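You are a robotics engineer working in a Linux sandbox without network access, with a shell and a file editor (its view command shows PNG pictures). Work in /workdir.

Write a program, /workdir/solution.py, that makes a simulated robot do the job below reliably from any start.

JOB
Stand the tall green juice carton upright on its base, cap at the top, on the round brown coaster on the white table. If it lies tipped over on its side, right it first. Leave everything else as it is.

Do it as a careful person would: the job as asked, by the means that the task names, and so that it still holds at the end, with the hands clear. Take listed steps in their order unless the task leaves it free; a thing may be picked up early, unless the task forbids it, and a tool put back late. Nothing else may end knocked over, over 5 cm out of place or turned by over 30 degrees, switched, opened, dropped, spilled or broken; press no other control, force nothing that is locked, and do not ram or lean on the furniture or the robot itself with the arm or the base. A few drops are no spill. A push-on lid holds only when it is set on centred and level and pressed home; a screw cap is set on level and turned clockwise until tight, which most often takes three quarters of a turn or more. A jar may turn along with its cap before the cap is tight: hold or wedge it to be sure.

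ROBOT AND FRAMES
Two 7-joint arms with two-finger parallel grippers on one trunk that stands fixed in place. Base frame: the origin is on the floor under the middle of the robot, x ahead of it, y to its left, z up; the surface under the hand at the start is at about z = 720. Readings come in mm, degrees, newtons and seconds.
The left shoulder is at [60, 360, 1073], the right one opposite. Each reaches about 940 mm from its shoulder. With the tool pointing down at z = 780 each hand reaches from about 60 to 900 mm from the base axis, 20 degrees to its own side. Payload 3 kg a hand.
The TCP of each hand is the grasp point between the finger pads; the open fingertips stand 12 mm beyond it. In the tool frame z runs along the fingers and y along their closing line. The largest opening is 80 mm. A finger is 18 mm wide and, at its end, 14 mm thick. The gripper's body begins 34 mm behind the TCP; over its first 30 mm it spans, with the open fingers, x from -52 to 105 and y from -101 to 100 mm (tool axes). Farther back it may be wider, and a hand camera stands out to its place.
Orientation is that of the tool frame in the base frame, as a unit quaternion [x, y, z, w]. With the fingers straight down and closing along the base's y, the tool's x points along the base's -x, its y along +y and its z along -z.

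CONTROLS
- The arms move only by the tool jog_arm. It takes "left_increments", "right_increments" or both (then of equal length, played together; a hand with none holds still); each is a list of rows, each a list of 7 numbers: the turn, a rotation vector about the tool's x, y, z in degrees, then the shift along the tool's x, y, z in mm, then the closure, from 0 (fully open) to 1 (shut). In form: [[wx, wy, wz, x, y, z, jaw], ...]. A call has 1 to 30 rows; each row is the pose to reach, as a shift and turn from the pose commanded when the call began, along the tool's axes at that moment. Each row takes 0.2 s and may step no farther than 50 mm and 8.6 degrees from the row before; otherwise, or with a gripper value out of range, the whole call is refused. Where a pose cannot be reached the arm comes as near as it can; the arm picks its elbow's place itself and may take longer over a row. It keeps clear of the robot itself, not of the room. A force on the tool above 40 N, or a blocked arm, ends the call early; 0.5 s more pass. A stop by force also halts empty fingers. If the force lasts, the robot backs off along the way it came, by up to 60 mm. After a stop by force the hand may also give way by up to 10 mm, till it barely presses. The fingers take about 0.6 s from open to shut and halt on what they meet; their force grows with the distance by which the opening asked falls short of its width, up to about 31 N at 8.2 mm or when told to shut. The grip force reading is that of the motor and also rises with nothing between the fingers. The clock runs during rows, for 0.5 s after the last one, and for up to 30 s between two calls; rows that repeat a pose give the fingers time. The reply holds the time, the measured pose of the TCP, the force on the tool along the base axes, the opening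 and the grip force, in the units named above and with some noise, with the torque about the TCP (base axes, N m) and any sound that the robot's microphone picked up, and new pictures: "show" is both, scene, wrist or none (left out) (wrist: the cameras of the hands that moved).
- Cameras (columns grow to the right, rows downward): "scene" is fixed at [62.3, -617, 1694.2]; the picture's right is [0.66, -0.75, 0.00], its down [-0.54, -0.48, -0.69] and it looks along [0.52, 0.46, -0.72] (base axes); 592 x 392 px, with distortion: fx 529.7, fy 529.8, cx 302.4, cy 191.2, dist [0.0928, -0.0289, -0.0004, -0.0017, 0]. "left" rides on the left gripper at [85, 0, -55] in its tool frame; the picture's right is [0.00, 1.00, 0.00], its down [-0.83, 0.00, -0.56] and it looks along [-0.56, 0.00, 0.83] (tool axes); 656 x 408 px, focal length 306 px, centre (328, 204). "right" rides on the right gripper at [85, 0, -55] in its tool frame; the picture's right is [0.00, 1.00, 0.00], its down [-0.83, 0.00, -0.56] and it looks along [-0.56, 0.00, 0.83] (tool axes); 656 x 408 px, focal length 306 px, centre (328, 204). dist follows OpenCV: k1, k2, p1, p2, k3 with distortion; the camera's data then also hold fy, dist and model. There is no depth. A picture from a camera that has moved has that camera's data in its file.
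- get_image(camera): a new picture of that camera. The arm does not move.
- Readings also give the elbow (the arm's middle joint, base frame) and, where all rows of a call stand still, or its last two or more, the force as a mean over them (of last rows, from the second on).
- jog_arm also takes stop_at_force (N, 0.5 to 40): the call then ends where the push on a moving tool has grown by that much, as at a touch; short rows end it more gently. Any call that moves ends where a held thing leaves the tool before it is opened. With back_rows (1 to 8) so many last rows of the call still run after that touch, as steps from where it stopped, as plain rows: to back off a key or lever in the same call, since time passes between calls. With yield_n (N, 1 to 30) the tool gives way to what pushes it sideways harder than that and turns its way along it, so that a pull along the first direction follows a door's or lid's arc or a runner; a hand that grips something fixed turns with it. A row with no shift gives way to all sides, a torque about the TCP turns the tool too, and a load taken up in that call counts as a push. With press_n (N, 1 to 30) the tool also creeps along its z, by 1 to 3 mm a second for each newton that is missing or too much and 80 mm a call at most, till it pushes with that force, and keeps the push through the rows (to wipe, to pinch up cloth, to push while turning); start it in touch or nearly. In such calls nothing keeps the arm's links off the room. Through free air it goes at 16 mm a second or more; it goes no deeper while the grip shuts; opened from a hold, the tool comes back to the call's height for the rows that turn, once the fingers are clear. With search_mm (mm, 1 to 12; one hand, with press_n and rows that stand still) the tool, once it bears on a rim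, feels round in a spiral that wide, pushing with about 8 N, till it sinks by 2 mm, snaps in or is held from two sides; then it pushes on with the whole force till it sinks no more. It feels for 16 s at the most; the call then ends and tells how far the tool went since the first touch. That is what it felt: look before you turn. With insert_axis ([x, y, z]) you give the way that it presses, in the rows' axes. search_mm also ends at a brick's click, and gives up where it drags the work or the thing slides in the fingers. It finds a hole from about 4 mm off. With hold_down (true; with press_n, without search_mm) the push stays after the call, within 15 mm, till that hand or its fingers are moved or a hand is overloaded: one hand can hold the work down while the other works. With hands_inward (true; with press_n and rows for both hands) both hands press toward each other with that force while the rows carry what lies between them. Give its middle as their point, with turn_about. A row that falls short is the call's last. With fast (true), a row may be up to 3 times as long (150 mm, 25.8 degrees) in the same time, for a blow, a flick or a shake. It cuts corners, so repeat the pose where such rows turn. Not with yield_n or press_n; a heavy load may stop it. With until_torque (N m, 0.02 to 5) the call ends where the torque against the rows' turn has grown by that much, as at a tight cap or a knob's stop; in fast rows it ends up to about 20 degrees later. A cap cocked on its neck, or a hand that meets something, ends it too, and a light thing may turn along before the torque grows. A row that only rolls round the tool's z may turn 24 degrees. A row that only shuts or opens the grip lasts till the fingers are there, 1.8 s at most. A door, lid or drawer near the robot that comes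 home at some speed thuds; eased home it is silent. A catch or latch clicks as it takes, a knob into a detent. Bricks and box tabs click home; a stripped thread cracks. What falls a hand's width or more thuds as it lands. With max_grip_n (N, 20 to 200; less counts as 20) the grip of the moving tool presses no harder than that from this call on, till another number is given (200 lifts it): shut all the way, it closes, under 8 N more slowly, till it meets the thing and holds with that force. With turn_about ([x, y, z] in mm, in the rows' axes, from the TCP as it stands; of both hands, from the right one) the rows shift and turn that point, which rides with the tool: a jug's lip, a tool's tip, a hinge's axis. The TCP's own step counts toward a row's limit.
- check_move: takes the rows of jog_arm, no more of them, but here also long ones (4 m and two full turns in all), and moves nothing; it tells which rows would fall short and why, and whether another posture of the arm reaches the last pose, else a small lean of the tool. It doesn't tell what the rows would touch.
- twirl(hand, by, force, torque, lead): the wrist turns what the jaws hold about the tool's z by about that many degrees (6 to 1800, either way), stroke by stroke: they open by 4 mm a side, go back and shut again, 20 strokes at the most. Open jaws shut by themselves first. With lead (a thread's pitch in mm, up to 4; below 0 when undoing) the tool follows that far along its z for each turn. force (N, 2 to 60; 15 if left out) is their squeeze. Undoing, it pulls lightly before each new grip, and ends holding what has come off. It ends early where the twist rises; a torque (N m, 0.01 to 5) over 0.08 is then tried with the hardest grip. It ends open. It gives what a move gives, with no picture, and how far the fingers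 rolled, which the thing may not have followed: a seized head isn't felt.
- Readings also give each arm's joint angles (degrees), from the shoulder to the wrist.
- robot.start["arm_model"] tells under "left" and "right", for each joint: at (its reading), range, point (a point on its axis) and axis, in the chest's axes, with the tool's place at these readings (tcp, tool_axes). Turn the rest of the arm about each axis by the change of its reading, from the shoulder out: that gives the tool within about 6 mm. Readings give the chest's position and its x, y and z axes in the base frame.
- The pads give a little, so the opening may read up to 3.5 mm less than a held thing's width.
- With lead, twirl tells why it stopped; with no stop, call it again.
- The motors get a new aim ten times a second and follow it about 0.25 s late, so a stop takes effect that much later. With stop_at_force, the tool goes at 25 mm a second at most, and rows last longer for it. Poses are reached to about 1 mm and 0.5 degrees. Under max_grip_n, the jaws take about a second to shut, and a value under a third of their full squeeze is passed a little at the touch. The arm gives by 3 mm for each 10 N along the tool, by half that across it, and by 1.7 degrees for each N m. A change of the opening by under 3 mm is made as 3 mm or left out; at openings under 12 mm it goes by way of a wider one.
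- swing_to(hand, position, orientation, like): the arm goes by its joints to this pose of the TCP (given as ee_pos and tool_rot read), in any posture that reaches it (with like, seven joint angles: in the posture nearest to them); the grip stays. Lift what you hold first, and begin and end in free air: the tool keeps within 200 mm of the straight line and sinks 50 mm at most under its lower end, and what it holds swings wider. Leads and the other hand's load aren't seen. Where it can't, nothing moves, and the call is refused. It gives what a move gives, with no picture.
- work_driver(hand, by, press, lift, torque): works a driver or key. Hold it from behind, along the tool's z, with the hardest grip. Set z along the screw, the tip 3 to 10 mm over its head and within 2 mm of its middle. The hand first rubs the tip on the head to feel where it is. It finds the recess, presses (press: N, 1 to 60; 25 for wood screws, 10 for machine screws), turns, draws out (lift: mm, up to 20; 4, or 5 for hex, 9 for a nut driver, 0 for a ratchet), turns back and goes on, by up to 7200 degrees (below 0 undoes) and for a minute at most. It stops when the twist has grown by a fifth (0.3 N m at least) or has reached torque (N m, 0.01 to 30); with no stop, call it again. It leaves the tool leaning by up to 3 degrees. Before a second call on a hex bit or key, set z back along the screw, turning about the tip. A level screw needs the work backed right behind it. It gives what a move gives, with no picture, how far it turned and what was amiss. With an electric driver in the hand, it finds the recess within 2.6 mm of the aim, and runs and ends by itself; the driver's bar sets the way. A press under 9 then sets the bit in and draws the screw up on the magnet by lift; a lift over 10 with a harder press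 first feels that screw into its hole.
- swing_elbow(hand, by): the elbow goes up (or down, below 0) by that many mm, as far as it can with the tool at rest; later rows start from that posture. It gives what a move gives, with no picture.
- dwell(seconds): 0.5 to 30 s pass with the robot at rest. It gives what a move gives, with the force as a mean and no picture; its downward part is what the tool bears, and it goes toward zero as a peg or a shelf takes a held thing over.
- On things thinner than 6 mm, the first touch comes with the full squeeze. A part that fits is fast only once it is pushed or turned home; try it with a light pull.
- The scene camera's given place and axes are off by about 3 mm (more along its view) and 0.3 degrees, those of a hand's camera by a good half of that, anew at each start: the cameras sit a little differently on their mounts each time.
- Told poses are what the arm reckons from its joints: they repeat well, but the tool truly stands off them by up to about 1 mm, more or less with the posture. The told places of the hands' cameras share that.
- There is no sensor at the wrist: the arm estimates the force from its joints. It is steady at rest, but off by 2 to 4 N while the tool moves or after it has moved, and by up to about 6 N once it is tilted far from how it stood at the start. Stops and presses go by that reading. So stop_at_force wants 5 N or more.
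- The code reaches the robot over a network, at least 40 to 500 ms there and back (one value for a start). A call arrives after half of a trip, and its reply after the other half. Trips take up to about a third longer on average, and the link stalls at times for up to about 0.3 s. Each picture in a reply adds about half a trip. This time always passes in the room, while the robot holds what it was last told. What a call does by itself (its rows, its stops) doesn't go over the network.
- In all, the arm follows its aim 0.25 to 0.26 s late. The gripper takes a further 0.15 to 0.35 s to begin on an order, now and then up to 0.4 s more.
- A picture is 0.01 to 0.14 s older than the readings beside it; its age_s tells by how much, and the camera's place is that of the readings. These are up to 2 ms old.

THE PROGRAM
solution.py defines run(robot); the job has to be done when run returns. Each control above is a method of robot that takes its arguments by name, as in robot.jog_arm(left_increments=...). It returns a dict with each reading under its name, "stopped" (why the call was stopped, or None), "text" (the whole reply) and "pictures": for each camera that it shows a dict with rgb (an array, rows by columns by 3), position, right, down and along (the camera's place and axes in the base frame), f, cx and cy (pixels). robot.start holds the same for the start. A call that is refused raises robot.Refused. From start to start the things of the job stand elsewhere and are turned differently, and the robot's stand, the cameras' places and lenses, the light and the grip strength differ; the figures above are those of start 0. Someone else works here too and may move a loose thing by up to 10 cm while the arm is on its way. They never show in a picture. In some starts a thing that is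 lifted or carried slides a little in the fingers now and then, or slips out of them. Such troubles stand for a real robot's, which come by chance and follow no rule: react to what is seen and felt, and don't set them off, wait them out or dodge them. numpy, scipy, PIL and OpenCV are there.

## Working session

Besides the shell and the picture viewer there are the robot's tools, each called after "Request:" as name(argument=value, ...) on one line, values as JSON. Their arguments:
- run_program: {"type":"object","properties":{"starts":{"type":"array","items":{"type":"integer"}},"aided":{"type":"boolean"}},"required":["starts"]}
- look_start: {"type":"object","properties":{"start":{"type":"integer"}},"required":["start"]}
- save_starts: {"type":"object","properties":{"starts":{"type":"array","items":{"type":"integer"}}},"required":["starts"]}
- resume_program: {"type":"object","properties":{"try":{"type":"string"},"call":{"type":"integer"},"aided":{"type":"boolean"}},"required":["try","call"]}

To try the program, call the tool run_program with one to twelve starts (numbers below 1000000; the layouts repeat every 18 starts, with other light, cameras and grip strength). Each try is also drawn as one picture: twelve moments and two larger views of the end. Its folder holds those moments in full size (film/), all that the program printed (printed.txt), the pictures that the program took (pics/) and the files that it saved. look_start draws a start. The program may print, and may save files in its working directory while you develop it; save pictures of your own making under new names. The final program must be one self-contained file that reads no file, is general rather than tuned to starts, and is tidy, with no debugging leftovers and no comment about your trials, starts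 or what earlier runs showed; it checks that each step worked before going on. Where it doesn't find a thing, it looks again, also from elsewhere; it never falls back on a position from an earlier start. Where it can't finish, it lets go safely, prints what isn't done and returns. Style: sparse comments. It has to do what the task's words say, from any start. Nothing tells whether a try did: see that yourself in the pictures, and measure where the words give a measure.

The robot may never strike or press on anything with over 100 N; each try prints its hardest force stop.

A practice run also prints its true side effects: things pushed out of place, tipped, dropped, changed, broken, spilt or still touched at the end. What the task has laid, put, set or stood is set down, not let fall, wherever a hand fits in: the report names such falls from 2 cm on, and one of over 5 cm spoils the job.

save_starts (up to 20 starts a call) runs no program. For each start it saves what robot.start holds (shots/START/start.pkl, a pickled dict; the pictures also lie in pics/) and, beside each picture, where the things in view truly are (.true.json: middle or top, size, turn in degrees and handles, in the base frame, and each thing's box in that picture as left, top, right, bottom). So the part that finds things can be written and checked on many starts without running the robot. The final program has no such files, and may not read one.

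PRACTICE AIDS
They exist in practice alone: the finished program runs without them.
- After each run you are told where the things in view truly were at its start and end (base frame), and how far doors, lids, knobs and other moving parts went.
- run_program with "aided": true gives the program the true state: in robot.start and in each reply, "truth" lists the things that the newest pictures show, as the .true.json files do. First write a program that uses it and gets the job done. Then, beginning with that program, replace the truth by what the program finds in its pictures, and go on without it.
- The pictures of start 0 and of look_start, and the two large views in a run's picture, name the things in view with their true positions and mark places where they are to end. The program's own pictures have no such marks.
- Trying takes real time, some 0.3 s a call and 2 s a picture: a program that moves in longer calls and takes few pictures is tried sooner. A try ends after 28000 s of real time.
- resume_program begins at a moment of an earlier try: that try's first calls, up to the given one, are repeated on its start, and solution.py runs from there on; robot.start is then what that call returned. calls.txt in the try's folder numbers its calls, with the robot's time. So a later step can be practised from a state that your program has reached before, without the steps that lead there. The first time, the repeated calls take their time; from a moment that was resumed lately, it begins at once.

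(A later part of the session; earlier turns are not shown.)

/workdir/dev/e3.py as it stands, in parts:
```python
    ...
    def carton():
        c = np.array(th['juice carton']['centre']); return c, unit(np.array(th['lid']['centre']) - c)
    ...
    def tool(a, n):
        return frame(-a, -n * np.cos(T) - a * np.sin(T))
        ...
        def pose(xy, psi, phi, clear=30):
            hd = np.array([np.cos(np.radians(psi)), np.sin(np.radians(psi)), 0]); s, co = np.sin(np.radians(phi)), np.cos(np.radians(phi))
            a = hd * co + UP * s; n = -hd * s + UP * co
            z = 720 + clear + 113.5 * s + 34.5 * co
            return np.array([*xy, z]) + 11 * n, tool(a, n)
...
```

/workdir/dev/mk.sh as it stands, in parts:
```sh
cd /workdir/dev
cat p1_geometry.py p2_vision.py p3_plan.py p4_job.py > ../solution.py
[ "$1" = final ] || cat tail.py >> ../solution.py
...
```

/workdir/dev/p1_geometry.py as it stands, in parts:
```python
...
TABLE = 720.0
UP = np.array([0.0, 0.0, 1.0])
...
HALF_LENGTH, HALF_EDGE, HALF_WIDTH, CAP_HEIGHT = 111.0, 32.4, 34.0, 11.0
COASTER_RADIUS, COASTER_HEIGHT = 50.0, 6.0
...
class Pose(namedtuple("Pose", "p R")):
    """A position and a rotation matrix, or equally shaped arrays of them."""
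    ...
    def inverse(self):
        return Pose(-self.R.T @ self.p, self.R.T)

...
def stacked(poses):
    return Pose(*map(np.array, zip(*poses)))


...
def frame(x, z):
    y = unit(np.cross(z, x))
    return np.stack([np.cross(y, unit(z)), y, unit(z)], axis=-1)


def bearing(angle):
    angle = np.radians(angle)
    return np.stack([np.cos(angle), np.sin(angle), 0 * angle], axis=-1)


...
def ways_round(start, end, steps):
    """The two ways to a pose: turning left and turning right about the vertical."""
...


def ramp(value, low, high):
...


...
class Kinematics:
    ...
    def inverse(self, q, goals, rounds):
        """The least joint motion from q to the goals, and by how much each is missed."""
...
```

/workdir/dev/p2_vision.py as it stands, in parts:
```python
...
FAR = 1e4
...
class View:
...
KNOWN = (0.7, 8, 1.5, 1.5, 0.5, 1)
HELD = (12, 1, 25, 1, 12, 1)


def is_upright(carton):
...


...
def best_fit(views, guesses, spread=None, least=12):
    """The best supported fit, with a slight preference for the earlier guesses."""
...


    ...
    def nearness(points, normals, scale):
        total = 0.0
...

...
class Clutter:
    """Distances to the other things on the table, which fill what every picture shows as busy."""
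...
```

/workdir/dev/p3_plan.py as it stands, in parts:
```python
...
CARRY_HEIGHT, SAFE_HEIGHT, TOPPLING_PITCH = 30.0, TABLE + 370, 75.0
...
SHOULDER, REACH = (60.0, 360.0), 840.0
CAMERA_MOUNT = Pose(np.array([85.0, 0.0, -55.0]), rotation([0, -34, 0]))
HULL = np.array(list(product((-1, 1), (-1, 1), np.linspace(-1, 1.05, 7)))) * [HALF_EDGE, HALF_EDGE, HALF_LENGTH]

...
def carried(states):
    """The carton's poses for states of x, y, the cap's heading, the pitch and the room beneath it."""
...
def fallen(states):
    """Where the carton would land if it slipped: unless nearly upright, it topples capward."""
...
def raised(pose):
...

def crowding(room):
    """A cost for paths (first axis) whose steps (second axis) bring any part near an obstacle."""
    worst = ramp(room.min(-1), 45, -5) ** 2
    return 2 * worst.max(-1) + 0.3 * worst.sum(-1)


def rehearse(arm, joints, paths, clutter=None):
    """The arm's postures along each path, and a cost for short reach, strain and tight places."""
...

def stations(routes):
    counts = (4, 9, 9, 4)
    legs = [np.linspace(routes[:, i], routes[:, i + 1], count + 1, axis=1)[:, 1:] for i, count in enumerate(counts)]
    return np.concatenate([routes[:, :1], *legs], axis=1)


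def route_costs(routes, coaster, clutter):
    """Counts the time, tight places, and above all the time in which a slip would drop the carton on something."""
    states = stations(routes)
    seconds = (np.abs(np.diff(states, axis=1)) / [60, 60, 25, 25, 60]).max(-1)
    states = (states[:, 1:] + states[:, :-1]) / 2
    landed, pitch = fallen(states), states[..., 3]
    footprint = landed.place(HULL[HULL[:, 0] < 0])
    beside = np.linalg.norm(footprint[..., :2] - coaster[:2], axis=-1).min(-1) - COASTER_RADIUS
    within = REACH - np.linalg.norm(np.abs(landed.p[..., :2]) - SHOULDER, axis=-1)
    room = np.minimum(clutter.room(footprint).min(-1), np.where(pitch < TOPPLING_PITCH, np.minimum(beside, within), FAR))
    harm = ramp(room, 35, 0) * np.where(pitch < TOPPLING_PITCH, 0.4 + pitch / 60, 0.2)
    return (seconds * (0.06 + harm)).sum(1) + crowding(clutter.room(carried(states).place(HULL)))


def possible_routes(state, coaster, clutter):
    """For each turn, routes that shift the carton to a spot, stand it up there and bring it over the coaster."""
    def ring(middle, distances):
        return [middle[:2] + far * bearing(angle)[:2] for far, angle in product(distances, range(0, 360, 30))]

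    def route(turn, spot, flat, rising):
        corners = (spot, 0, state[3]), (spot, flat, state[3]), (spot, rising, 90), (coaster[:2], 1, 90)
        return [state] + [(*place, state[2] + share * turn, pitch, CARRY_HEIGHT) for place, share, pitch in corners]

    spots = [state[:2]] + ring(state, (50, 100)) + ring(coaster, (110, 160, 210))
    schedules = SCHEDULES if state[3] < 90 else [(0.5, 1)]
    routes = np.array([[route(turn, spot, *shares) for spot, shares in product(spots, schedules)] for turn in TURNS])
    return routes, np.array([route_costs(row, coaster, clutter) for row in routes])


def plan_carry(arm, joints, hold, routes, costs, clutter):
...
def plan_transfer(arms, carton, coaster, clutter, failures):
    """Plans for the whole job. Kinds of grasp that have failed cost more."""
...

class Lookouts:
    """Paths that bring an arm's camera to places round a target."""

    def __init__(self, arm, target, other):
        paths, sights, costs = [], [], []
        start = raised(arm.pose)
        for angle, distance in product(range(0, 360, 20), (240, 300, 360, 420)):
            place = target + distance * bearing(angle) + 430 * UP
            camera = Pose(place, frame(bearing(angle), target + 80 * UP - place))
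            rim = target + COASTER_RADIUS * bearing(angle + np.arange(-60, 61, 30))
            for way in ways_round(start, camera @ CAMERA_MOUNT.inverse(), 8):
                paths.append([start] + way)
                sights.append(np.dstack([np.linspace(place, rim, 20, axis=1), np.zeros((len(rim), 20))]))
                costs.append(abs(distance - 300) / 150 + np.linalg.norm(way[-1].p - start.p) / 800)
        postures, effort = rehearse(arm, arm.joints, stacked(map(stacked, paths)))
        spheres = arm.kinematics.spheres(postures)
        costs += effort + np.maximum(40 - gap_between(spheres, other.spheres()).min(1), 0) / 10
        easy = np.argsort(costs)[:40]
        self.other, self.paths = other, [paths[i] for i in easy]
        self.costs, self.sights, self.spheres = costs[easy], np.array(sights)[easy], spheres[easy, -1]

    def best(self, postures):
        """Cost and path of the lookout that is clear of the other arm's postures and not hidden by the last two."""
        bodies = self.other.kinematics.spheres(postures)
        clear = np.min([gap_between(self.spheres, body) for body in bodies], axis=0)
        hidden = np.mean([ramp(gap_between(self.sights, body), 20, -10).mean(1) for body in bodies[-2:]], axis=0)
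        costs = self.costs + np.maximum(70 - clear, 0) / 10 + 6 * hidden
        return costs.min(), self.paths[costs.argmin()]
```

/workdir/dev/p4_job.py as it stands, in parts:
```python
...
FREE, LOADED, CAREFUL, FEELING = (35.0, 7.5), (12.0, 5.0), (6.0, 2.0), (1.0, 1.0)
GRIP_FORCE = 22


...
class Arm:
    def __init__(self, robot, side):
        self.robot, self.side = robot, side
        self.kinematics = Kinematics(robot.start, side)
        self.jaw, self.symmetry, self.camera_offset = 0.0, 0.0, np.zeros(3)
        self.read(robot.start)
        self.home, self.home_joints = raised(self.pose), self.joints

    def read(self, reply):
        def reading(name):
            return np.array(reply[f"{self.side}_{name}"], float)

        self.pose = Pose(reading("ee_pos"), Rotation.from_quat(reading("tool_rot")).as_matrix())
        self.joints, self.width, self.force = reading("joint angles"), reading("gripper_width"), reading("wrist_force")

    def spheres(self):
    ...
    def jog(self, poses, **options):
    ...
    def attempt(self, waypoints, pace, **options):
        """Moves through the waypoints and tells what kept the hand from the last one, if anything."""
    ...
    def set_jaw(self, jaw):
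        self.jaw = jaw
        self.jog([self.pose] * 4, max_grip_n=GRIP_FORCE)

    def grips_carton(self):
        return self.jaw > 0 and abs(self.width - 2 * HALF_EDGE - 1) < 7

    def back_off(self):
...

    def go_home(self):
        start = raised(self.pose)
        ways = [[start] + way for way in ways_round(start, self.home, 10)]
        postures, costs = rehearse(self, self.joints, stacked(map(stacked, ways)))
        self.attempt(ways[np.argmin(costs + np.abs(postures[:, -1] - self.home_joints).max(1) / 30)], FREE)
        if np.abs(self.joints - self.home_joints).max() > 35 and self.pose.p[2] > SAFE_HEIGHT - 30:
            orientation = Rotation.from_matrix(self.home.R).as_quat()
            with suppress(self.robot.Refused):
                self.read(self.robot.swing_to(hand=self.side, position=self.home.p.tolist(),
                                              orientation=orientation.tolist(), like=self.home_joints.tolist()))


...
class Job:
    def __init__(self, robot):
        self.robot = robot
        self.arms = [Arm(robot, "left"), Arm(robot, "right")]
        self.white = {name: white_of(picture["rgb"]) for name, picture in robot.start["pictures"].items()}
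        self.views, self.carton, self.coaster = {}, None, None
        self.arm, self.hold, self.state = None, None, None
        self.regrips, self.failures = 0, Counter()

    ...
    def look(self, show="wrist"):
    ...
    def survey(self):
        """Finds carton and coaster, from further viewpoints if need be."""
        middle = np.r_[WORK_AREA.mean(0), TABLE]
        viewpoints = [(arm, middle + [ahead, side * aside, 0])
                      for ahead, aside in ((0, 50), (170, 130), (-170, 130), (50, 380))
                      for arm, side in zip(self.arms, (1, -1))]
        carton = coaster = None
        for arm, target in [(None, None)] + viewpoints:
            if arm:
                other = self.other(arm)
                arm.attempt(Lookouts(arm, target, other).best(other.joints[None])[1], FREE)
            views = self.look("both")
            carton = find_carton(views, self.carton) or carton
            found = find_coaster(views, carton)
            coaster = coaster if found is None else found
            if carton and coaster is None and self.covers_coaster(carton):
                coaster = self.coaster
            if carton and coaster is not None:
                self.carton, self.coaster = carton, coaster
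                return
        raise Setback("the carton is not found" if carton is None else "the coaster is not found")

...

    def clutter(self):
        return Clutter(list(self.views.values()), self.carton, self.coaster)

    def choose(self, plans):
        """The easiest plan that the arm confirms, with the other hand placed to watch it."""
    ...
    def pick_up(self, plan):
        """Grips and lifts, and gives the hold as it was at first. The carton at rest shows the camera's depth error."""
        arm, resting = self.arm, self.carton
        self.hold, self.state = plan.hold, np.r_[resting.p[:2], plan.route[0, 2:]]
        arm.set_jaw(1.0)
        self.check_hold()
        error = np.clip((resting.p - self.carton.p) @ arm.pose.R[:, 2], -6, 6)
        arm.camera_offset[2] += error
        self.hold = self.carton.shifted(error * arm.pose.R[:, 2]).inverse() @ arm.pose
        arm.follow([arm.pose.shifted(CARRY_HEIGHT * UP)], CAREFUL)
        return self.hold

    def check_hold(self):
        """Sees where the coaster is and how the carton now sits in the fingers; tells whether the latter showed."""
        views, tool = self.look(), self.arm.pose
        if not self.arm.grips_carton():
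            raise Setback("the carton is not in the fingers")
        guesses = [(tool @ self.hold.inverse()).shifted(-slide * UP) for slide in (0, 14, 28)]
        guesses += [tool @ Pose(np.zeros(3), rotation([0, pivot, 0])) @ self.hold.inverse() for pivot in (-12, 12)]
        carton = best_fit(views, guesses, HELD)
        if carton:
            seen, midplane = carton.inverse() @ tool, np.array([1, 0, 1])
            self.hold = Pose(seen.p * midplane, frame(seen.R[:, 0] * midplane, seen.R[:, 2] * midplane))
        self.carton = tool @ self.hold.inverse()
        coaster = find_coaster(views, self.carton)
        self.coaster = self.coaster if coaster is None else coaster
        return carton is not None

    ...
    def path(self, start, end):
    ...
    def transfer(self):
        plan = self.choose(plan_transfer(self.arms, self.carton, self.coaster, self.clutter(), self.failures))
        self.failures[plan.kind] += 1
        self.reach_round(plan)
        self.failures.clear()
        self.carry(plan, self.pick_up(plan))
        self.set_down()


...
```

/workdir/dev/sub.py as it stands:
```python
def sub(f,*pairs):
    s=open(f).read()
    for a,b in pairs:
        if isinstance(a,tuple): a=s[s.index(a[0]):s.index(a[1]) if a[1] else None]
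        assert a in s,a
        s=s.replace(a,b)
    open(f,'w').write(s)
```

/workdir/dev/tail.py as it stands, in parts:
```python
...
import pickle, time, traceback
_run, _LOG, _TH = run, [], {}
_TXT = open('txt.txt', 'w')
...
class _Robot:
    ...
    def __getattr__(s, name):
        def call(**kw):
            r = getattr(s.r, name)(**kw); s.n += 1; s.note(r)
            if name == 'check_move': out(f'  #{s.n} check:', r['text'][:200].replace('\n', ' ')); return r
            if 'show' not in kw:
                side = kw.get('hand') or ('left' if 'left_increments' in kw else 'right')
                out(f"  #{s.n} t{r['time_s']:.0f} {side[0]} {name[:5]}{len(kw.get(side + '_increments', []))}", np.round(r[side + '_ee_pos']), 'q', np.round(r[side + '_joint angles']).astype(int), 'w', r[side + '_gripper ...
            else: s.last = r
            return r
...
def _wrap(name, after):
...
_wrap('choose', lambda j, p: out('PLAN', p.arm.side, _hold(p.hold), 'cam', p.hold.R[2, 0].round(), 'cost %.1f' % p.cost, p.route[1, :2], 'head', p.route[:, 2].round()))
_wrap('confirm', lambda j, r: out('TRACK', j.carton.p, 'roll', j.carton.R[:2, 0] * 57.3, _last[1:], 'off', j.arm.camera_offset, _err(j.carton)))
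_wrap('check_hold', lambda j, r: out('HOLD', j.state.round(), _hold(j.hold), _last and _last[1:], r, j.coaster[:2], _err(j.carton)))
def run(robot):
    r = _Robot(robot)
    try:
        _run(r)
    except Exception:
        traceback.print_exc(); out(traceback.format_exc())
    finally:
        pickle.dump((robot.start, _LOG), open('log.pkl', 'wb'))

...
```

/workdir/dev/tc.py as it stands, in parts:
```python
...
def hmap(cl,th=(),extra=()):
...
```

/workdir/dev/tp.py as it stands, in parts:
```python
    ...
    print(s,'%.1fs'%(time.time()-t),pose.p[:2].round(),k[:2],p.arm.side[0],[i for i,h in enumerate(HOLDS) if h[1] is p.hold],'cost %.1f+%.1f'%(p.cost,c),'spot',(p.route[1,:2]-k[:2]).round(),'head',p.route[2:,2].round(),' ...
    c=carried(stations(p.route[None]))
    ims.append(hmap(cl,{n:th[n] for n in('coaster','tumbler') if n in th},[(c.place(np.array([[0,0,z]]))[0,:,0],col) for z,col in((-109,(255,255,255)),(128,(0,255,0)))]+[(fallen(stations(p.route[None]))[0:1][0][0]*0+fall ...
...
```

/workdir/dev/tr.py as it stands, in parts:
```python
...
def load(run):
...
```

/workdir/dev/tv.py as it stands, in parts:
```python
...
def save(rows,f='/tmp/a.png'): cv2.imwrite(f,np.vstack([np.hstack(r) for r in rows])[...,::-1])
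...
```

```bash
cd /workdir/runs && ls 004_start8 | head -20; for r in 004_start8 004_start7 004_start4 002_start0; do echo $r; cat $r/txt.txt $r/printed.txt 2>/dev/null | grep -oE " w ?[0-9]+\.[0-9]+( g ?[0-9.]+)?" | uniq -c | tr '\n' ';' | cut -c1-400; echo; done; cut -c1-150 011_start8/txt.txt | grep -v "^  #.*check" | sed -n '65,120p' | grep -E "PLAN|SURVEY|HOLD|w 6" | cut -c1-140 | head -30
```

```text
calls.txt
film
film.png
log.pkl
pics
printed.txt
solution.py
txt.txt
004_start8
      4  w 80.1;      1  w 63.3;      1  w 63.0;      1  w 80.1;      1  w 12.3;      2  w 79.8;

004_start7
      4  w 79.9;      1  w 65.7;      1  w 65.2;      1  w 79.9;      8  w 65.2;      3  w 79.9;

004_start4
      4  w 80.1;      2  w 66.0;      1  w 80.1;      8  w 66.0;      3  w 80.1;

002_start0
      9  w 80.0;      5  w 66.4;      2  w 80.0;

  #66 t169 r jog_a4 [668.  -5. 894.] q [-23  56  55  99  11  37 -96] w 60.8 F [1.8, -2.5, -9.1] 
  #67 t171 r jog_a8 [670. -14. 893.] q [ -33   73   65   97   18   41 -110] w 60.8 F [1.2, -4.0, -7.8] 
  #68 t178 r jog_a30 [670. -14. 862.] q [ -32   76   63   96   17   41 -112] w 60.8 F [1.7, -4.5, -7.2] 
  #69 t182 r jog_a19 [670. -14. 851.] q [ -32   77   63   95   17   41 -112] w 60.8 F [2.2, -4.8, -6.9] stopped in row 17 (right hand): the 
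  #70 t183 r jog_a1 [670. -14. 851.] q [ -32   77   63   95   17   41 -112] w 60.8 F [2.3, -5.1, -4.6] 
  #71 t184 r jog_a1 [670. -14. 850.] q [ -32   77   63   95   17   41 -112] w 60.8 F [2.7, -5.3, -0.2] 
SURVEY [668.9 -13.5 834.9] [ -1.   0. 100.] (102, 32) ERR [-1.1  2.5  4.4] 0.5 true [670.  -16.  830.5] [  0.   0. 100.] coaster [550. -64.]
PLAN left d4.0 s11.0 lean10.0 cam -1.0 cost 0.9 [618.9 -13.5] head [ -82.  -82.  -97. -112. -112.]
  #86 t235 l jog_a4 [670. -18. 850.] q [   8   48   14   99  103   59 -150] w 60.8 F [3.2, 1.1, 5.2] 
HOLD [670. -22. -82.  90.  30.] d4.6 s12.6 lean7.7 (27, 1) True [552. -66.] ERR [ 1.  -3.2  5.9] 0.4 true [670.  -18.8 831.5] [  0.  -3. 100
  #88 t238 l jog_a5 [670. -18. 879.] q [   9   44   13  101  104   59 -148] w 60.8 F [0.3, -1.2, -8.1] 
HOLD [670. -22. -82.  90.  30.] d4.8 s11.5 lean7.7 (27, 0) True [552. -66.] ERR [ 0.7 -3.1  6.9] 0.3 true [670.  -19.8 860.5] [  0.  -3. 100
  #90 t241 l jog_a5 [644. -13. 873.] q [   8   42   14  106  104   62 -151] w 60.8 F [2.4, -1.3, -6.6] 
HOLD [645. -18. -82.  90.  30.] d4.7 s11.4 lean7.9 (34, 0) True [552. -66.] ERR [ 0.7 -2.9  7. ] 0.4 true [644.  -15.  854.5] [  0.  -1. 100
  #92 t244 l jog_a4 [618.  -8. 872.] q [   7   40   14  111  106   63 -154] w 60.8 F [2.7, -2.0, -7.2] 
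HOLD [619. -13. -82.  90.  30.] d4.9 s12.6 lean7.8 (40, 3) True [552. -66.] ERR [-0.1 -3.1  5.8] 0.6 true [619.  -10.  853.5] [ -1.  -1. 100
  #94 t247 l jog_a5 [620.  -9. 874.] q [   7   44   12  103   89   72 -146] w 60.8 F [1.0, -1.5, -7.4] 
HOLD [619. -13. -97.  90.  30.] d4.7 s12.9 lean8.0 (47, 12) True [552. -66.] ERR [ 0.  -3.   5.9] 0.5 true [619.  -11.  855.5] [  0.   0. 10
  #96 t250 l jog_a5 [620.  -9. 873.] q [   8   51   10   90   74   83 -139] w 60.8 F [0.4, -2.0, -6.4] 
HOLD [ 619.  -13. -112.   90.   30.] d3.8 s13.3 lean8.9 (38, 6) True [552. -66.] ERR [-1.3 -1.9  4.7] 1.4 true [620.  -11.  855.5] [ -1.  -1
  #98 t254 l jog_a5 [585. -34. 874.] q [  10   47   12   97   76   79 -142] w 60.8 F [2.2, -0.1, -6.8] 
HOLD [ 584.  -39. -112.   90.   30.] d4.1 s12.6 lean9.3 (34, 13) True [552. -66.] ERR [-1.3 -2.5  5.8] 2.1 true [585.1 -35.9 855.5] [ -2.  -
  #100 t258 l jog_a4 [552. -61. 874.] q [  12   44   14  102   78   75 -144] w 60.8 F [2.0, 0.0, -8.4] 
HOLD [ 550.  -64. -112.   90.   30.] d3.8 s13.7 lean9.3 (32, 21) True [552. -66.] ERR [-0.8 -2.3  4.8] 1.8 true [551.1 -61.9 855.5] [ -2.  -
  #102 t261 l jog_a5 [554. -63. 865.] q [  12   46   14  101   78   75 -144] w 60.8 F [0.6, -1.5, -7.7] 
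HOLD [ 552.  -66. -112.   90.   20.] d4.0 s13.5 lean9.3 (32, 12) True [552. -66.] ERR [-0.8 -2.5  4.6] 1.8 true [553.1 -63.9 846.5] [ -2.  -
  #104 t265 l jog_a30 [554. -62. 856.] q [  12   47   14  100   78   75 -145] w 60.8 F [0.1, -2.4, -2.5] stopped in row 13 (left hand): the 
  #105 t266 l jog_a1 [554. -62. 856.] q [  12   47   14  100   78   75 -145] w 60.8 F [0.1, -2.4, -3.0] 
  #106 t267 l jog_a1 [555. -62. 856.] q [  12   47   14  100   78   75 -145] w 60.8 F [0.0, -2.2, 0.3] 
HOLD [ 552.  -66. -112.   90.   20.] d3.9 s13.7 lean9.2 (31, 15) True [552. -66.] ERR [-1.  -2.6  4.6] 2.0 true [554.1 -62.9 837.5] [ -2.  -
```

```bash
cd /workdir/dev && cat > /tmp/e.py <<'EOF'
import sys; sys.path.insert(0,'/workdir/dev')
from sub import sub
sub('p2_vision.py',
('HELD = (12, 1, 25, 1, 12, 1)\n','''

def held_spread(carton):
    """Between the fingers the carton can pivot, and slide downward."""
    return 3 + 7 * abs(carton.R[2, 0]), 1, 1.5 + 7 * abs(carton.R[2, 2]), 1, 12, 1
'''))
sub('p3_plan.py',
('HULL = np.array(list(product((-1, 1), (-1, 1), np.linspace(-1, 1.05, 7)))) * [HALF_EDGE, HALF_EDGE, HALF_LENGTH]',
 'HULL = np.array(list(product((-1, 1), (-1, 0, 1), np.linspace(-1, 1.05, 6)))) * [HALF_EDGE, HALF_EDGE, HALF_LENGTH]'),
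('''    worst = ramp(room.min(-1), 45, -5) ** 2
    return 2 * worst.max(-1) + 0.3 * worst.sum(-1)
''','''    nearness = ramp(room.min(-1), 45, -5)
    return 12 * nearness.max(-1) ** 4 + 0.3 * (nearness ** 2).sum(-1)
'''),
('''def stations(routes):
    counts = (4, 9, 9, 4)
''','''def stations(routes, counts):
'''),
(('def route_costs','def possible_routes'),'''def route_costs(routes, coaster, clutter):
    """Counts the time, the more where the carton passes near something or would fall on it if it slipped."""
    states = stations(routes, (8, 14, 9, 6))
    seconds = (np.abs(np.diff(states, axis=1)) / [25, 25, 25, 25, 25]).max(-1)
    states = (states[:, 1:] + states[:, :-1]) / 2
    landed, pitch = fallen(states), states[..., 3]
    footprint, topples = landed.place(HULL[HULL[:, 0] < 0]), pitch < TOPPLING_PITCH
    beside = np.linalg.norm(footprint[..., :2] - coaster[:2], axis=-1).min(-1) - COASTER_RADIUS
    within = REACH - np.linalg.norm(np.abs(landed.p[..., :2]) - SHOULDER, axis=-1)
    room = np.minimum(clutter.room(footprint).min(-1), np.where(topples, np.minimum(beside, within), FAR))
    drop = ramp(room, 35, 0) * np.where(topples, 0.3 + pitch / 60, 0.2)
    bump = 8 * ramp(clutter.room(carried(states).place(HULL)).min(-1), 45, 0) ** 2
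    return (seconds * (0.06 + drop + bump)).sum(1)


'''.replace('(np.abs(np.diff(states, axis=1)) / [25, 25, 25, 25, 25]).max(-1)','np.abs(np.diff(states, axis=1)).max(-1) / 25')),
('    states = stations(routes)\n    tools = carried(np.c','    states = stations(routes, (5, 9, 9, 4))\n    tools = carried(np.c'),
('''class Lookouts:''','''def viewpoint(target, angle, distance):
    """The tool's pose from which its camera looks down at the target."""
    place = target + distance * bearing(angle) + 430 * UP
    return Pose(place, frame(bearing(angle), target + 80 * UP - place)) @ CAMERA_MOUNT.inverse()


class Lookouts:'''),
('''            place = target + distance * bearing(angle) + 430 * UP
            camera = Pose(place, frame(bearing(angle), target + 80 * UP - place))
            rim = target + COASTER_RADIUS * bearing(angle + np.arange(-60, 61, 30))
            for way in ways_round(start, camera @ CAMERA_MOUNT.inverse(), 8):
                paths.append([start] + way)
                sights.append(np.dstack([np.linspace(place, rim, 20, axis=1), np.zeros((len(rim), 20))]))
''','''            end = viewpoint(target, angle, distance)
            rim = target + COASTER_RADIUS * bearing(angle + np.arange(-60, 61, 30))
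            for way in ways_round(start, end, 8):
                paths.append([start] + way)
                sights.append(np.dstack([np.linspace((end @ CAMERA_MOUNT).p, rim, 20, axis=1), np.zeros((len(rim), 20))]))
'''))
sub('p4_job.py',
('GRIP_FORCE = 22\n','GRIP_FORCE = 20\n'),
('''        self.jaw, self.symmetry, self.camera_offset = 0.0, 0.0, np.zeros(3)
''','''        self.jaw, self.grip_limit = 0.0, GRIP_FORCE
        self.symmetry, self.camera_offset = 0.0, np.zeros(3)
'''),
('''        self.joints, self.width, self.force = reading("joint angles"), reading("gripper_width"), reading("wrist_force")
''','''        self.joints, self.force = reading("joint angles"), reading("wrist_force")
        self.width, self.squeeze = reading("gripper_width"), reading("grasp_force")
'''),
('''        self.jog([self.pose] * 4, max_grip_n=GRIP_FORCE)

    def grips_carton(self):
        return self.jaw > 0 and abs(self.width - 2 * HALF_EDGE - 1) < 7
''','''        self.jog([self.pose] * 4, max_grip_n=self.grip_limit)

    def grip(self):
        """Shuts with the least force, and asks for more only if the gripper is weak."""
        self.set_jaw(1.0)
        if self.grips_carton() and self.squeeze < 0.9 * GRIP_FORCE:
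            self.grip_limit = 1.15 * GRIP_FORCE
            self.set_jaw(1.0)

    def grips_carton(self):
        return self.jaw > 0 and -10 < self.width - 2 * HALF_EDGE < 8
'''),
('''    def go_home(self):
        start = raised(self.pose)
        ways = [[start] + way for way in ways_round(start, self.home, 10)]
        postures, costs = rehearse(self, self.joints, stacked(map(stacked, ways)))
        self.attempt(ways[np.argmin(costs + np.abs(postures[:, -1] - self.home_joints).max(1) / 30)], FREE)
''','''    def go_to(self, pose):
        start = raised(self.pose)
        ways = [[start] + way for way in ways_round(start, pose, 10)]
        postures, costs = rehearse(self, self.joints, stacked(map(stacked, ways)))
        self.attempt(ways[np.argmin(costs + np.abs(postures[:, -1] - self.home_joints).max(1) / 30)], FREE)

    def go_home(self):
        self.go_to(self.home)
'''),
('self.views, self.carton, self.coaster = {}, None, None','self.views, self.carton, self.coaster, self.clutter = {}, None, None, None'),
('''    def clutter(self):
        return Clutter(list(self.views.values()), self.carton, self.coaster)
''','''    def map_clutter(self):
        """Adds a look from either side to the last one."""
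        views, middle = list(self.views.values()), np.r_[(self.carton.p + self.coaster)[:2] / 2, TABLE]
        for arm, angle in zip(self.arms, (105, -105)):
            arm.go_to(viewpoint(middle, angle, 320))
        self.survey()
        self.clutter = Clutter(views + list(self.views.values()), self.carton, self.coaster)
'''),
('''        """Grips and lifts, and gives the hold as it was at first. The carton at rest shows the camera's depth error."""''',
 '''        """Grips and lifts, and gives the hold as it was at first. A lying carton shows the camera's depth error."""'''),
('''        arm.set_jaw(1.0)
        self.check_hold()
        error = np.clip((resting.p - self.carton.p) @ arm.pose.R[:, 2], -6, 6)
''','''        arm.grip()
        self.check_hold()
        error = 0.0 if is_upright(resting) else np.clip((resting.p - self.carton.p) @ arm.pose.R[:, 2], -6, 6)
'''),
('carton = best_fit(views, guesses, HELD)','carton = best_fit(views, guesses, held_spread(guesses[0]))'),
('''                self.look("both")
                clutter = self.clutter()
                routes = possible_routes(self.state, self.coaster, clutter)
                plan = self.choose(plan_carry(self.arm, self.arm.joints, self.hold, *routes, clutter))
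''','''                routes = possible_routes(self.state, self.coaster, self.clutter)
                plan = self.choose(plan_carry(self.arm, self.arm.joints, self.hold, *routes, self.clutter))
'''),
('''        plan = self.choose(plan_transfer(self.arms, self.carton, self.coaster, self.clutter(), self.failures))
''','''        self.map_clutter()
        plan = self.choose(plan_transfer(self.arms, self.carton, self.coaster, self.clutter, self.failures))
'''))
sub('tail.py',("_wrap('confirm'","_wrap('map_clutter', lambda j, r: _MAPS.append((j.robot.n, np.packbits(j.clutter.taken), j.clutter.taken.shape)))\n_wrap('confirm'"),
("_run, _LOG, _TH = run, [], {}","_run, _LOG, _TH, _MAPS, _PLANS = run, [], {}, [], []"),
("_wrap('confirm'","_wrap('choose', lambda j, p: _PLANS.append((j.robot.n, p.route, tuple(p.hold), j.coaster)))\n_wrap('confirm'"),
("        pickle.dump((robot.start, _LOG), open('log.pkl', 'wb'))","        pickle.dump((robot.start, _LOG), open('log.pkl', 'wb')); pickle.dump((_MAPS, _PLANS, [t for e in _LOG[:12] for t in e[1].get('truth', [])]), open('maps.pkl', 'wb'))"),
("r[side + '_gripper_width'], 'F'","r[side + '_gripper_width'], r[side + '_grasp_force'], 'F'"))
EOF
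python3 /tmp/e.py && sed -i "s/^_FORCE = .*/_FORCE = None/" tail.py && sed -i 's/stations(p.route\[None\])/stations(p.route[None],(8,14,9,6))/g' tp.py && sh mk.sh && python3 tp.py 12 1 | cut -c1-200
```

```text
12 9.4s [ 761. -122.] [ 666. -116.] r [2] cost 6.2+2.0 spot [ 52. -31.] head [-90. -45. -45.] rc 4.6 q6 42 q4 74 watch 80 420 [35.  0.]
1 8.6s [ 810. -122.] [ 722. -200.] r [2] cost 7.8+4.8 spot [-139.   80.] head [-81. -75. -75.] rc 5.6 q6 28 q4 51 watch 80 360 [78. 51.]
```

Request:
run_program(starts=[12,1,9,8,14,17,5,2], aided=true)

```text
start 12: the program ran to its end; ended at 81 s after 37 calls; force stops 0; side effects: none; picture: runs/012_start12/film.png
truly, at the start (base frame, mm): juice carton middle [760.0, -125.0, 754.0], turned 98.0 degrees; coaster middle [664.0, -114.0, 723.0], turned -143.0 degrees; tumbler middle [760.0, 65.0, 766.0], turned -90.0 degrees; near loop of the green cup middle [892.0, 131.0, 793.0], turned to 0.0 degrees (shut 0.0, open 160.0); lid middle [760.0, -240.0, 754.0], turned 98.0 degrees; short bendy straw middle [770.0, -312.0, 723.0], turned 3.0 degrees; short bendy straw middle [770.0, -290.0, 723.0], turned 0.0 degrees; short bendy straw middle [770.0, -334.0, 723.0], turned 6.0 degrees; green straw cup middle [934.0, 99.0, 772.0], turned -90.0 degrees; straw bag middle [904.0, 282.0, 731.0]; far loop of the green cup middle [960.0, 65.0, 793.0], turned to 0.0 degrees (shut 0.0, open 160.0)
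truly, at the end (base frame, mm): juice carton middle [663.0, -116.0, 842.0], turned -30.0 degrees; coaster middle [664.0, -114.0, 723.0], turned -143.0 degrees; lid middle [663.0, -116.0, 957.0], turned -30.0 degrees; tumbler middle [760.0, 65.0, 766.0], turned -90.0 degrees; near loop of the green cup middle [892.0, 131.0, 793.0], turned to 0.0 degrees (shut 0.0, open 160.0); short bendy straw middle [770.0, -290.0, 723.0], turned 0.0 degrees; short bendy straw middle [770.0, -312.0, 723.0], turned 3.0 degrees; green straw cup middle [934.0, 99.0, 772.0], turned -90.0 degrees; far loop of the green cup middle [960.0, 65.0, 793.0], turned to 0.0 degrees (shut 0.0, open 160.0); short bendy straw middle [770.0, -334.0, 723.0], turned 6.0 degrees
truly, parts that move: near loop of the green cup turns from 0 (shut) to 160 (open) degrees: 0 at the start, 0 to 0 on the way, 0 at the end; far loop of the green cup turns from 0 (shut) to 160 (open) degrees: 0 at the start, 0 to 0 on the way, 0 at the end
The carton stands on the coaster.

start 1: the program ran to its end; ended at 83 s after 38 calls; force stops 0; side effects: none; picture: runs/012_start1/film.png
truly, at the start (base frame, mm): juice carton middle [810.0, -125.0, 754.0], turned 98.0 degrees; coaster middle [721.0, -198.0, 723.0], turned -109.0 degrees; lid middle [810.0, -240.0, 754.0], turned 98.0 degrees; short bendy straw middle [820.0, -334.0, 723.0], turned 6.0 degrees; short bendy straw middle [820.0, -312.0, 723.0], turned 3.0 degrees; short bendy straw middle [820.0, -290.0, 723.0], turned 0.0 degrees; tumbler middle [810.0, 65.0, 766.0], turned -90.0 degrees
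truly, at the end (base frame, mm): juice carton middle [721.0, -198.0, 842.0], turned 0.0 degrees; coaster middle [721.0, -198.0, 723.0], turned -109.0 degrees; lid middle [721.0, -198.0, 957.0], turned 0.0 degrees; short bendy straw middle [820.0, -290.0, 723.0], turned 0.0 degrees; short bendy straw middle [820.0, -312.0, 723.0], turned 3.0 degrees; short bendy straw middle [820.0, -334.0, 723.0], turned 6.0 degrees; near loop of the green cup middle [942.0, 130.0, 793.0], turned to 0.0 degrees (shut 0.0, open 160.0); tumbler middle [810.0, 65.0, 766.0], turned -90.0 degrees; far loop of the green cup middle [1010.0, 65.0, 793.0], turned to 0.0 degrees (shut 0.0, open 160.0); green straw cup middle [984.0, 99.0, 772.0], turned -90.0 degrees
truly, parts that move: near loop of the green cup turns from 0 (shut) to 160 (open) degrees: 0 at the start, 0 to 0 on the way, 0 at the end; far loop of the green cup turns from 0 (shut) to 160 (open) degrees: 0 at the start, 0 to 0 on the way, 0 at the end
The carton stands on the coaster.

start 9: the program ran to its end; ended at 80 s after 38 calls; force stops 0; side effects: none; picture: runs/012_start9/film.png
truly, at the start (base frame, mm): juice carton middle [768.0, -184.0, 760.0], turned -161.0 degrees; coaster middle [723.0, -209.0, 724.0], turned -60.0 degrees; tumbler middle [760.0, 15.0, 766.0], turned -90.0 degrees; lid middle [768.0, -299.0, 763.0], turned -161.0 degrees; short bendy straw middle [770.0, -384.0, 723.0], turned 6.0 degrees; short bendy straw middle [770.0, -362.0, 723.0], turned 3.0 degrees; short bendy straw middle [770.0, -340.0, 723.0], turned 0.0 degrees
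truly, at the end (base frame, mm): juice carton middle [725.0, -206.0, 842.0], turned -15.0 degrees; coaster middle [723.0, -209.0, 723.0], turned -60.0 degrees; lid middle [725.0, -206.0, 957.0], turned -15.0 degrees; tumbler middle [760.0, 15.0, 766.0], turned -90.0 degrees; short bendy straw middle [770.0, -340.0, 723.0], turned 0.0 degrees; short bendy straw middle [770.0, -362.0, 723.0], turned 3.0 degrees; short bendy straw middle [770.0, -384.0, 723.0], turned 6.0 degrees; near loop of the green cup middle [892.0, 81.0, 793.0], turned to 0.0 degrees (shut 0.0, open 160.0); far loop of the green cup middle [960.0, 15.0, 793.0], turned to 0.0 degrees (shut 0.0, open 160.0); green straw cup middle [934.0, 49.0, 772.0], turned -90.0 degrees; straw bag middle [904.0, 232.0, 731.0]
truly, parts that move: near loop of the green cup turns from 0 (shut) to 160 (open) degrees: 0 at the start, 0 to 0 on the way, 0 at the end; far loop of the green cup turns from 0 (shut) to 160 (open) degrees: 0 at the start, 0 to 0 on the way, 0 at the end
The carton stands on the coaster.

start 8: the program ran to its end; ended at 100 s after 46 calls; force stops 0; side effects: none; picture: runs/012_start8/film.png
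truly, at the start (base frame, mm): juice carton middle [760.0, -75.0, 754.0], turned 98.0 degrees; coaster middle [552.0, -67.0, 723.0], turned 83.0 degrees; tumbler middle [760.0, 115.0, 766.0], turned -90.0 degrees; near loop of the green cup middle [892.0, 181.0, 793.0], turned to 0.0 degrees (shut 0.0, open 160.0); short bendy straw middle [770.0, -284.0, 723.0], turned 6.0 degrees; lid middle [760.0, -189.0, 754.0], turned 98.0 degrees; short bendy straw middle [770.0, -262.0, 723.0], turned 3.0 degrees; short bendy straw middle [770.0, -240.0, 723.0], turned 0.0 degrees; green straw cup middle [934.0, 149.0, 772.0], turned -90.0 degrees; far loop of the green cup middle [960.0, 115.0, 793.0], turned to 0.0 degrees (shut 0.0, open 160.0); straw bag middle [904.0, 332.0, 731.0]
truly, at the end (base frame, mm): juice carton middle [550.0, -71.0, 842.0], turned 104.0 degrees; coaster middle [552.0, -67.0, 723.0], turned 83.0 degrees; lid middle [550.0, -71.0, 957.0], turned 104.0 degrees; short bendy straw middle [770.0, -240.0, 723.0], turned 0.0 degrees; short bendy straw middle [770.0, -262.0, 723.0], turned 3.0 degrees; short bendy straw middle [770.0, -284.0, 723.0], turned 6.0 degrees; tumbler middle [760.0, 115.0, 766.0], turned -90.0 degrees; near loop of the green cup middle [892.0, 181.0, 793.0], turned to 0.0 degrees (shut 0.0, open 160.0)
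truly, parts that move: near loop of the green cup turns from 0 (shut) to 160 (open) degrees: 0 at the start, 0 to 0 on the way, 0 at the end; far loop of the green cup turns from 0 (shut) to 160 (open) degrees: 0 at the start, 0 to 0 on the way, 0 at the end
The carton stands on the coaster.

start 14: the program ran to its end; ended at 927 s after 475 calls; force stops 0; side effects: none; picture: runs/012_start14/film.png
truly, at the start (base frame, mm): juice carton middle [760.0, -125.0, 754.0], turned 98.0 degrees; coaster middle [671.0, -180.0, 723.0], turned 93.0 degrees; tumbler middle [760.0, 65.0, 766.0], turned -90.0 degrees; near loop of the green cup middle [892.0, 131.0, 793.0], turned to 0.0 degrees (shut 0.0, open 160.0); lid middle [760.0, -239.0, 754.0], turned 98.0 degrees; short bendy straw middle [770.0, -334.0, 723.0], turned 6.0 degrees; short bendy straw middle [770.0, -312.0, 723.0], turned 3.0 degrees; short bendy straw middle [770.0, -290.0, 723.0], turned 0.0 degrees
truly, at the end (base frame, mm): juice carton middle [861.0, -116.0, 754.0], turned -177.0 degrees; coaster middle [671.0, -180.0, 723.0], turned 93.0 degrees; tumbler middle [760.0, 65.0, 766.0], turned -90.0 degrees; near loop of the green cup middle [892.0, 131.0, 793.0], turned to 0.0 degrees (shut 0.0, open 160.0); short bendy straw middle [770.0, -334.0, 723.0], turned 6.0 degrees; short bendy straw middle [770.0, -312.0, 723.0], turned 3.0 degrees; short bendy straw middle [770.0, -290.0, 723.0], turned 0.0 degrees; far loop of the green cup middle [960.0, 65.0, 793.0], turned to 0.0 degrees (shut 0.0, open 160.0); green straw cup middle [934.0, 99.0, 772.0], turned -90.0 degrees
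truly, parts that move: near loop of the green cup turns from 0 (shut) to 160 (open) degrees: 0 at the start, 0 to 0 on the way, 0 at the end; far loop of the green cup turns from 0 (shut) to 160 (open) degrees: 0 at the start, 0 to 0 on the way, 0 at the end
Setback: the right hand fell short
Setback: the carton or the coaster is out of reach
Setback: the carton or the coaster is out of reach
Setback: the carton or the coaster is out of reach
Setback: the carton or the coaster is out of reach
Setback: the carton or the coaster is out of reach
Setback: the carton or the coaster is out of reach
Setback: the carton or the coaster is out of reach
Setback: the carton or the coaster is out of reach
Setback: the carton or the coaster is out of reach
Setback: the carton or the coaster is out of reach
Setback: the carton or the coaster is out of reach
Setback: the carton or the coaster is out of reach
Setback: the carton or the coaster is out of reach
Not done: the carton does not stand on the coaster.

start 17: the program ran to its end; ended at 101 s after 45 calls; force stops 0; side effects: none; picture: runs/012_start17/film.png
truly, at the start (base frame, mm): juice carton middle [760.0, -125.0, 754.0], turned 98.0 degrees; coaster middle [607.0, -36.0, 723.0], turned 111.0 degrees; tumbler middle [760.0, 65.0, 766.0], turned -90.0 degrees; near loop of the green cup middle [892.0, 131.0, 793.0], turned to 0.0 degrees (shut 0.0, open 160.0); lid middle [760.0, -239.0, 754.0], turned 98.0 degrees; short bendy straw middle [770.0, -290.0, 723.0], turned 0.0 degrees; short bendy straw middle [770.0, -312.0, 723.0], turned 3.0 degrees; short bendy straw middle [770.0, -334.0, 723.0], turned 6.0 degrees; green straw cup middle [934.0, 99.0, 772.0], turned -90.0 degrees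; straw bag middle [904.0, 282.0, 731.0]; far loop of the green cup middle [960.0, 65.0, 793.0], turned to 0.0 degrees (shut 0.0, open 160.0)
truly, at the end (base frame, mm): juice carton middle [607.0, -34.0, 842.0], turned 75.0 degrees; coaster middle [607.0, -36.0, 723.0], turned 111.0 degrees; lid middle [607.0, -34.0, 957.0], turned 75.0 degrees; short bendy straw middle [770.0, -290.0, 723.0], turned 0.0 degrees; short bendy straw middle [770.0, -312.0, 723.0], turned 3.0 degrees; short bendy straw middle [770.0, -334.0, 723.0], turned 6.0 degrees; tumbler middle [760.0, 65.0, 766.0], turned -90.0 degrees; near loop of the green cup middle [892.0, 131.0, 793.0], turned to 0.0 degrees (shut 0.0, open 160.0)
truly, parts that move: near loop of the green cup turns from 0 (shut) to 160 (open) degrees: 0 at the start, 0 to 0 on the way, 0 at the end; far loop of the green cup turns from 0 (shut) to 160 (open) degrees: 0 at the start, 0 to 0 on the way, 0 at the end
The carton stands on the coaster.

start 5: the program ran to its end; ended at 171 s after 65 calls; force stops 0; side effects: none; picture: runs/012_start5/film.png
truly, at the start (base frame, mm): juice carton middle [760.0, -75.0, 754.0], turned 98.0 degrees; coaster middle [639.0, -4.0, 723.0], turned -5.0 degrees; lid middle [760.0, -190.0, 754.0], turned 98.0 degrees; short bendy straw middle [770.0, -284.0, 723.0], turned 6.0 degrees; short bendy straw middle [770.0, -262.0, 723.0], turned 3.0 degrees; short bendy straw middle [770.0, -240.0, 723.0], turned 0.0 degrees; tumbler middle [760.0, 115.0, 766.0], turned -90.0 degrees; near loop of the green cup middle [892.0, 181.0, 793.0], turned to 0.0 degrees (shut 0.0, open 160.0); straw bag middle [904.0, 332.0, 731.0]; green straw cup middle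 [934.0, 149.0, 772.0], turned -90.0 degrees
truly, at the end (base frame, mm): juice carton middle [641.0, -2.0, 842.0], turned 0.0 degrees; coaster middle [639.0, -4.0, 723.0], turned -5.0 degrees; lid middle [641.0, -2.0, 957.0], turned 0.0 degrees; tumbler middle [760.0, 115.0, 766.0], turned -90.0 degrees; near loop of the green cup middle [892.0, 181.0, 793.0], turned to 0.0 degrees (shut 0.0, open 160.0); short bendy straw middle [770.0, -240.0, 723.0], turned 0.0 degrees; green straw cup middle [934.0, 149.0, 772.0], turned -90.0 degrees; far loop of the green cup middle [960.0, 115.0, 793.0], turned to 0.0 degrees (shut 0.0, open 160.0); short bendy straw middle [770.0, -262.0, 723.0], turned 3.0 degrees
truly, parts that move: near loop of the green cup turns from 0 (shut) to 160 (open) degrees: 0 at the start, 0 to 0 on the way, 0 at the end; far loop of the green cup turns from 0 (shut) to 160 (open) degrees: 0 at the start, 0 to 0 on the way, 0 at the end
Setback: the carton has slid in the fingers
The carton stands on the coaster.

start 2: the program ran to its end; ended at 83 s after 40 calls; force stops 0; side effects: none; picture: runs/012_start2/film.png
truly, at the start (base frame, mm): juice carton middle [710.0, -125.0, 754.0], turned 98.0 degrees; coaster middle [571.0, -44.0, 723.0], turned 150.0 degrees; tumbler middle [710.0, 65.0, 766.0], turned -90.0 degrees; near loop of the green cup middle [842.0, 131.0, 793.0], turned to 0.0 degrees (shut 0.0, open 160.0); lid middle [710.0, -240.0, 754.0], turned 98.0 degrees; green straw cup middle [884.0, 99.0, 772.0], turned -90.0 degrees; far loop of the green cup middle [910.0, 65.0, 793.0], turned to 0.0 degrees (shut 0.0, open 160.0); short bendy straw middle [720.0, -290.0, 723.0], turned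 0.0 degrees; short bendy straw middle [720.0, -312.0, 723.0], turned 3.0 degrees; short bendy straw middle [720.0, -334.0, 723.0], turned 6.0 degrees; straw bag middle [854.0, 282.0, 731.0]
truly, at the end (base frame, mm): juice carton middle [571.0, -44.0, 842.0], turned 0.0 degrees; coaster middle [571.0, -44.0, 723.0], turned 150.0 degrees; lid middle [571.0, -44.0, 957.0], turned 0.0 degrees; tumbler middle [710.0, 65.0, 766.0], turned -90.0 degrees; near loop of the green cup middle [842.0, 131.0, 793.0], turned to 0.0 degrees (shut 0.0, open 160.0); short bendy straw middle [720.0, -290.0, 723.0], turned 0.0 degrees; short bendy straw middle [720.0, -312.0, 723.0], turned 3.0 degrees; green straw cup middle [884.0, 99.0, 772.0], turned -90.0 degrees; short bendy straw middle [720.0, -334.0, 723.0], turned 6.0 degrees; far loop of the green cup middle [910.0, 65.0, 793.0], turned to 0.0 degrees (shut 0.0, open 160.0)
truly, parts that move: near loop of the green cup turns from 0 (shut) to 160 (open) degrees: 0 at the start, 0 to 0 on the way, 0 at the end; far loop of the green cup turns from 0 (shut) to 160 (open) degrees: 0 at the start, 0 to 0 on the way, 0 at the end
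The carton stands on the coaster.
```

```bash
cd /workdir/dev && cat > tmap.py <<'EOF'
from tc import *
ims=[]
for f in sorted(sum((glob.glob(f'../runs/{a}*/maps.pkl') for a in sys.argv[1:]),[])):
    maps,plans,th=pickle.load(open(f,'rb')); name=f.split('/')[2][1:].replace('_start','_')
    T=[np.array(t['centre']) for t in th if t['name']=='tumbler' and t['centre'][1]>-100]
    for n,bits,shape in maps:
        cl=Clutter.__new__(Clutter); cl.taken=np.unpackbits(bits)[:np.prod(shape)].reshape(shape)>0; cl.distance=ndimage.distance_transform_edt(~cl.taken)*10.
        ex=[]; miss=gap=-1
        if T:
            ring=np.concatenate([T[0]+bearing(np.arange(90,271,15)+45)*rad+UP*z for rad,z in((39,46),(36,0))]); miss=cl.room(ring).max()
            ex.append((T[0]+bearing(np.arange(0,361,20))*39,(255,255,255)))
        P=[p for p in plans if p[0]>=n][:1]
        for _,route,hold,k in P:
            st=stations(route[None],(8,14,9,6)); c=carried(st); tool=c@Pose(*hold)
            ex+=[(c.place(np.array([[0,0,z]]))[0,:,0],col) for z,col in((-111,(255,255,255)),(122,(0,255,0)))]+[(fallen(st).place(np.array([[0,0,122.]]))[0,:,0],(255,80,80)),(k+bearing(np.arange(0,361,20))*50,(200,140,60)),((tool.p-250*tool.R[...,2])[0],(255,0,255))]
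            if T:
                H=c.place(HULL)[0].reshape(-1,3); gap=np.hypot(np.maximum(np.linalg.norm(H[:,:2]-T[0][:2],axis=1)-39,0),np.maximum(H[:,2]-812,0)).min()
        print(f'{name}:{n} miss {miss:.0f} gap {gap:.0f}',end='; ')
        im=hmap(cl,{},ex); cv2.putText(im,f'{name}:{n}',(5,12),0,.45,(255,255,0)); ims.append(im)
while len(ims)%4: ims.append(ims[0]*0)
save([ims[i:i+4] for i in range(0,min(12,len(ims)),4)])
EOF
python3 tmap.py 012; echo; grep -H PLAN ../runs/012*/txt.txt | cut -c9-140
```

```text
12_1:4 miss 10 gap 27; 12_12:4 miss 14 gap 28; 12_14:4 miss 10 gap 33; 12_14:48 miss 0 gap -1; 12_14:81 miss 0 gap -1; 12_14:114 miss 0 gap -1; 12_14:147 miss 0 gap -1; 12_14:180 miss 0 gap -1; 12_14:213 miss 0 gap -1; 12_14:246 miss 0 gap -1; 12_14:279 miss 0 gap -1; 12_14:312 miss 0 gap -1; 12_14:345 miss 0 gap -1; 12_14:378 miss 0 gap -1; 12_14:411 miss 0 gap -1; 12_14:444 miss 0 gap -1; 12_17:4 miss 14 gap 36; 12_2:4 miss 10 gap 25; 12_5:4 miss 10 gap 35; 12_5:29 miss 0 gap 37; 12_8:4 miss 10 gap 37; 12_9:4 miss 0 gap 43; 
012_start1/txt.txt:PLAN right d3.0 s11.0 lean0.0 cam 1.0 cost 13.7 [ 811.9 -120.6] head [-90. -90. -90.  -0.  -0.]
012_start12/txt.txt:PLAN right d9.0 s11.0 lean20.0 cam -1.0 cost 12.3 [ 761.2 -121.2] head [-90. -90. -90. -30. -30.]
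012_start14/txt.txt:PLAN right d3.0 s11.0 lean0.0 cam 1.0 cost 11.2 [ 767.3 -123. ] head [-90. -90. -54. -18.  30.]
012_start17/txt.txt:PLAN right d9.0 s11.0 lean20.0 cam -1.0 cost 8.6 [ 712.3 -120.7] head [-90. -90.   9.  75.  75.]
012_start2/txt.txt:PLAN right d3.0 s11.0 lean0.0 cam 1.0 cost 19.6 [ 710.8 -117.7] head [-90. -90. -90.   0.   0.]
012_start5/txt.txt:PLAN right d3.0 s11.0 lean0.0 cam 1.0 cost 15.0 [776.6 -84. ] head [-90. -90. -54. -18.  30.]
012_start5/txt.txt:PLAN right d9.0 s11.0 lean20.0 cam -1.0 cost 12.6 [776.6 -86. ] head [-90. -90. -90.  -0.  -0.]
012_start8/txt.txt:PLAN right d9.0 s11.0 lean20.0 cam -1.0 cost 8.6 [715.7 -96.6] head [-91. -91.  26. 104. 104.]
012_start9/txt.txt:PLAN right d3.0 s11.0 lean0.0 cam 1.0 cost 7.2 [ 812.3 -202.4] head [-90. -90. -90. -15. -15.]
```

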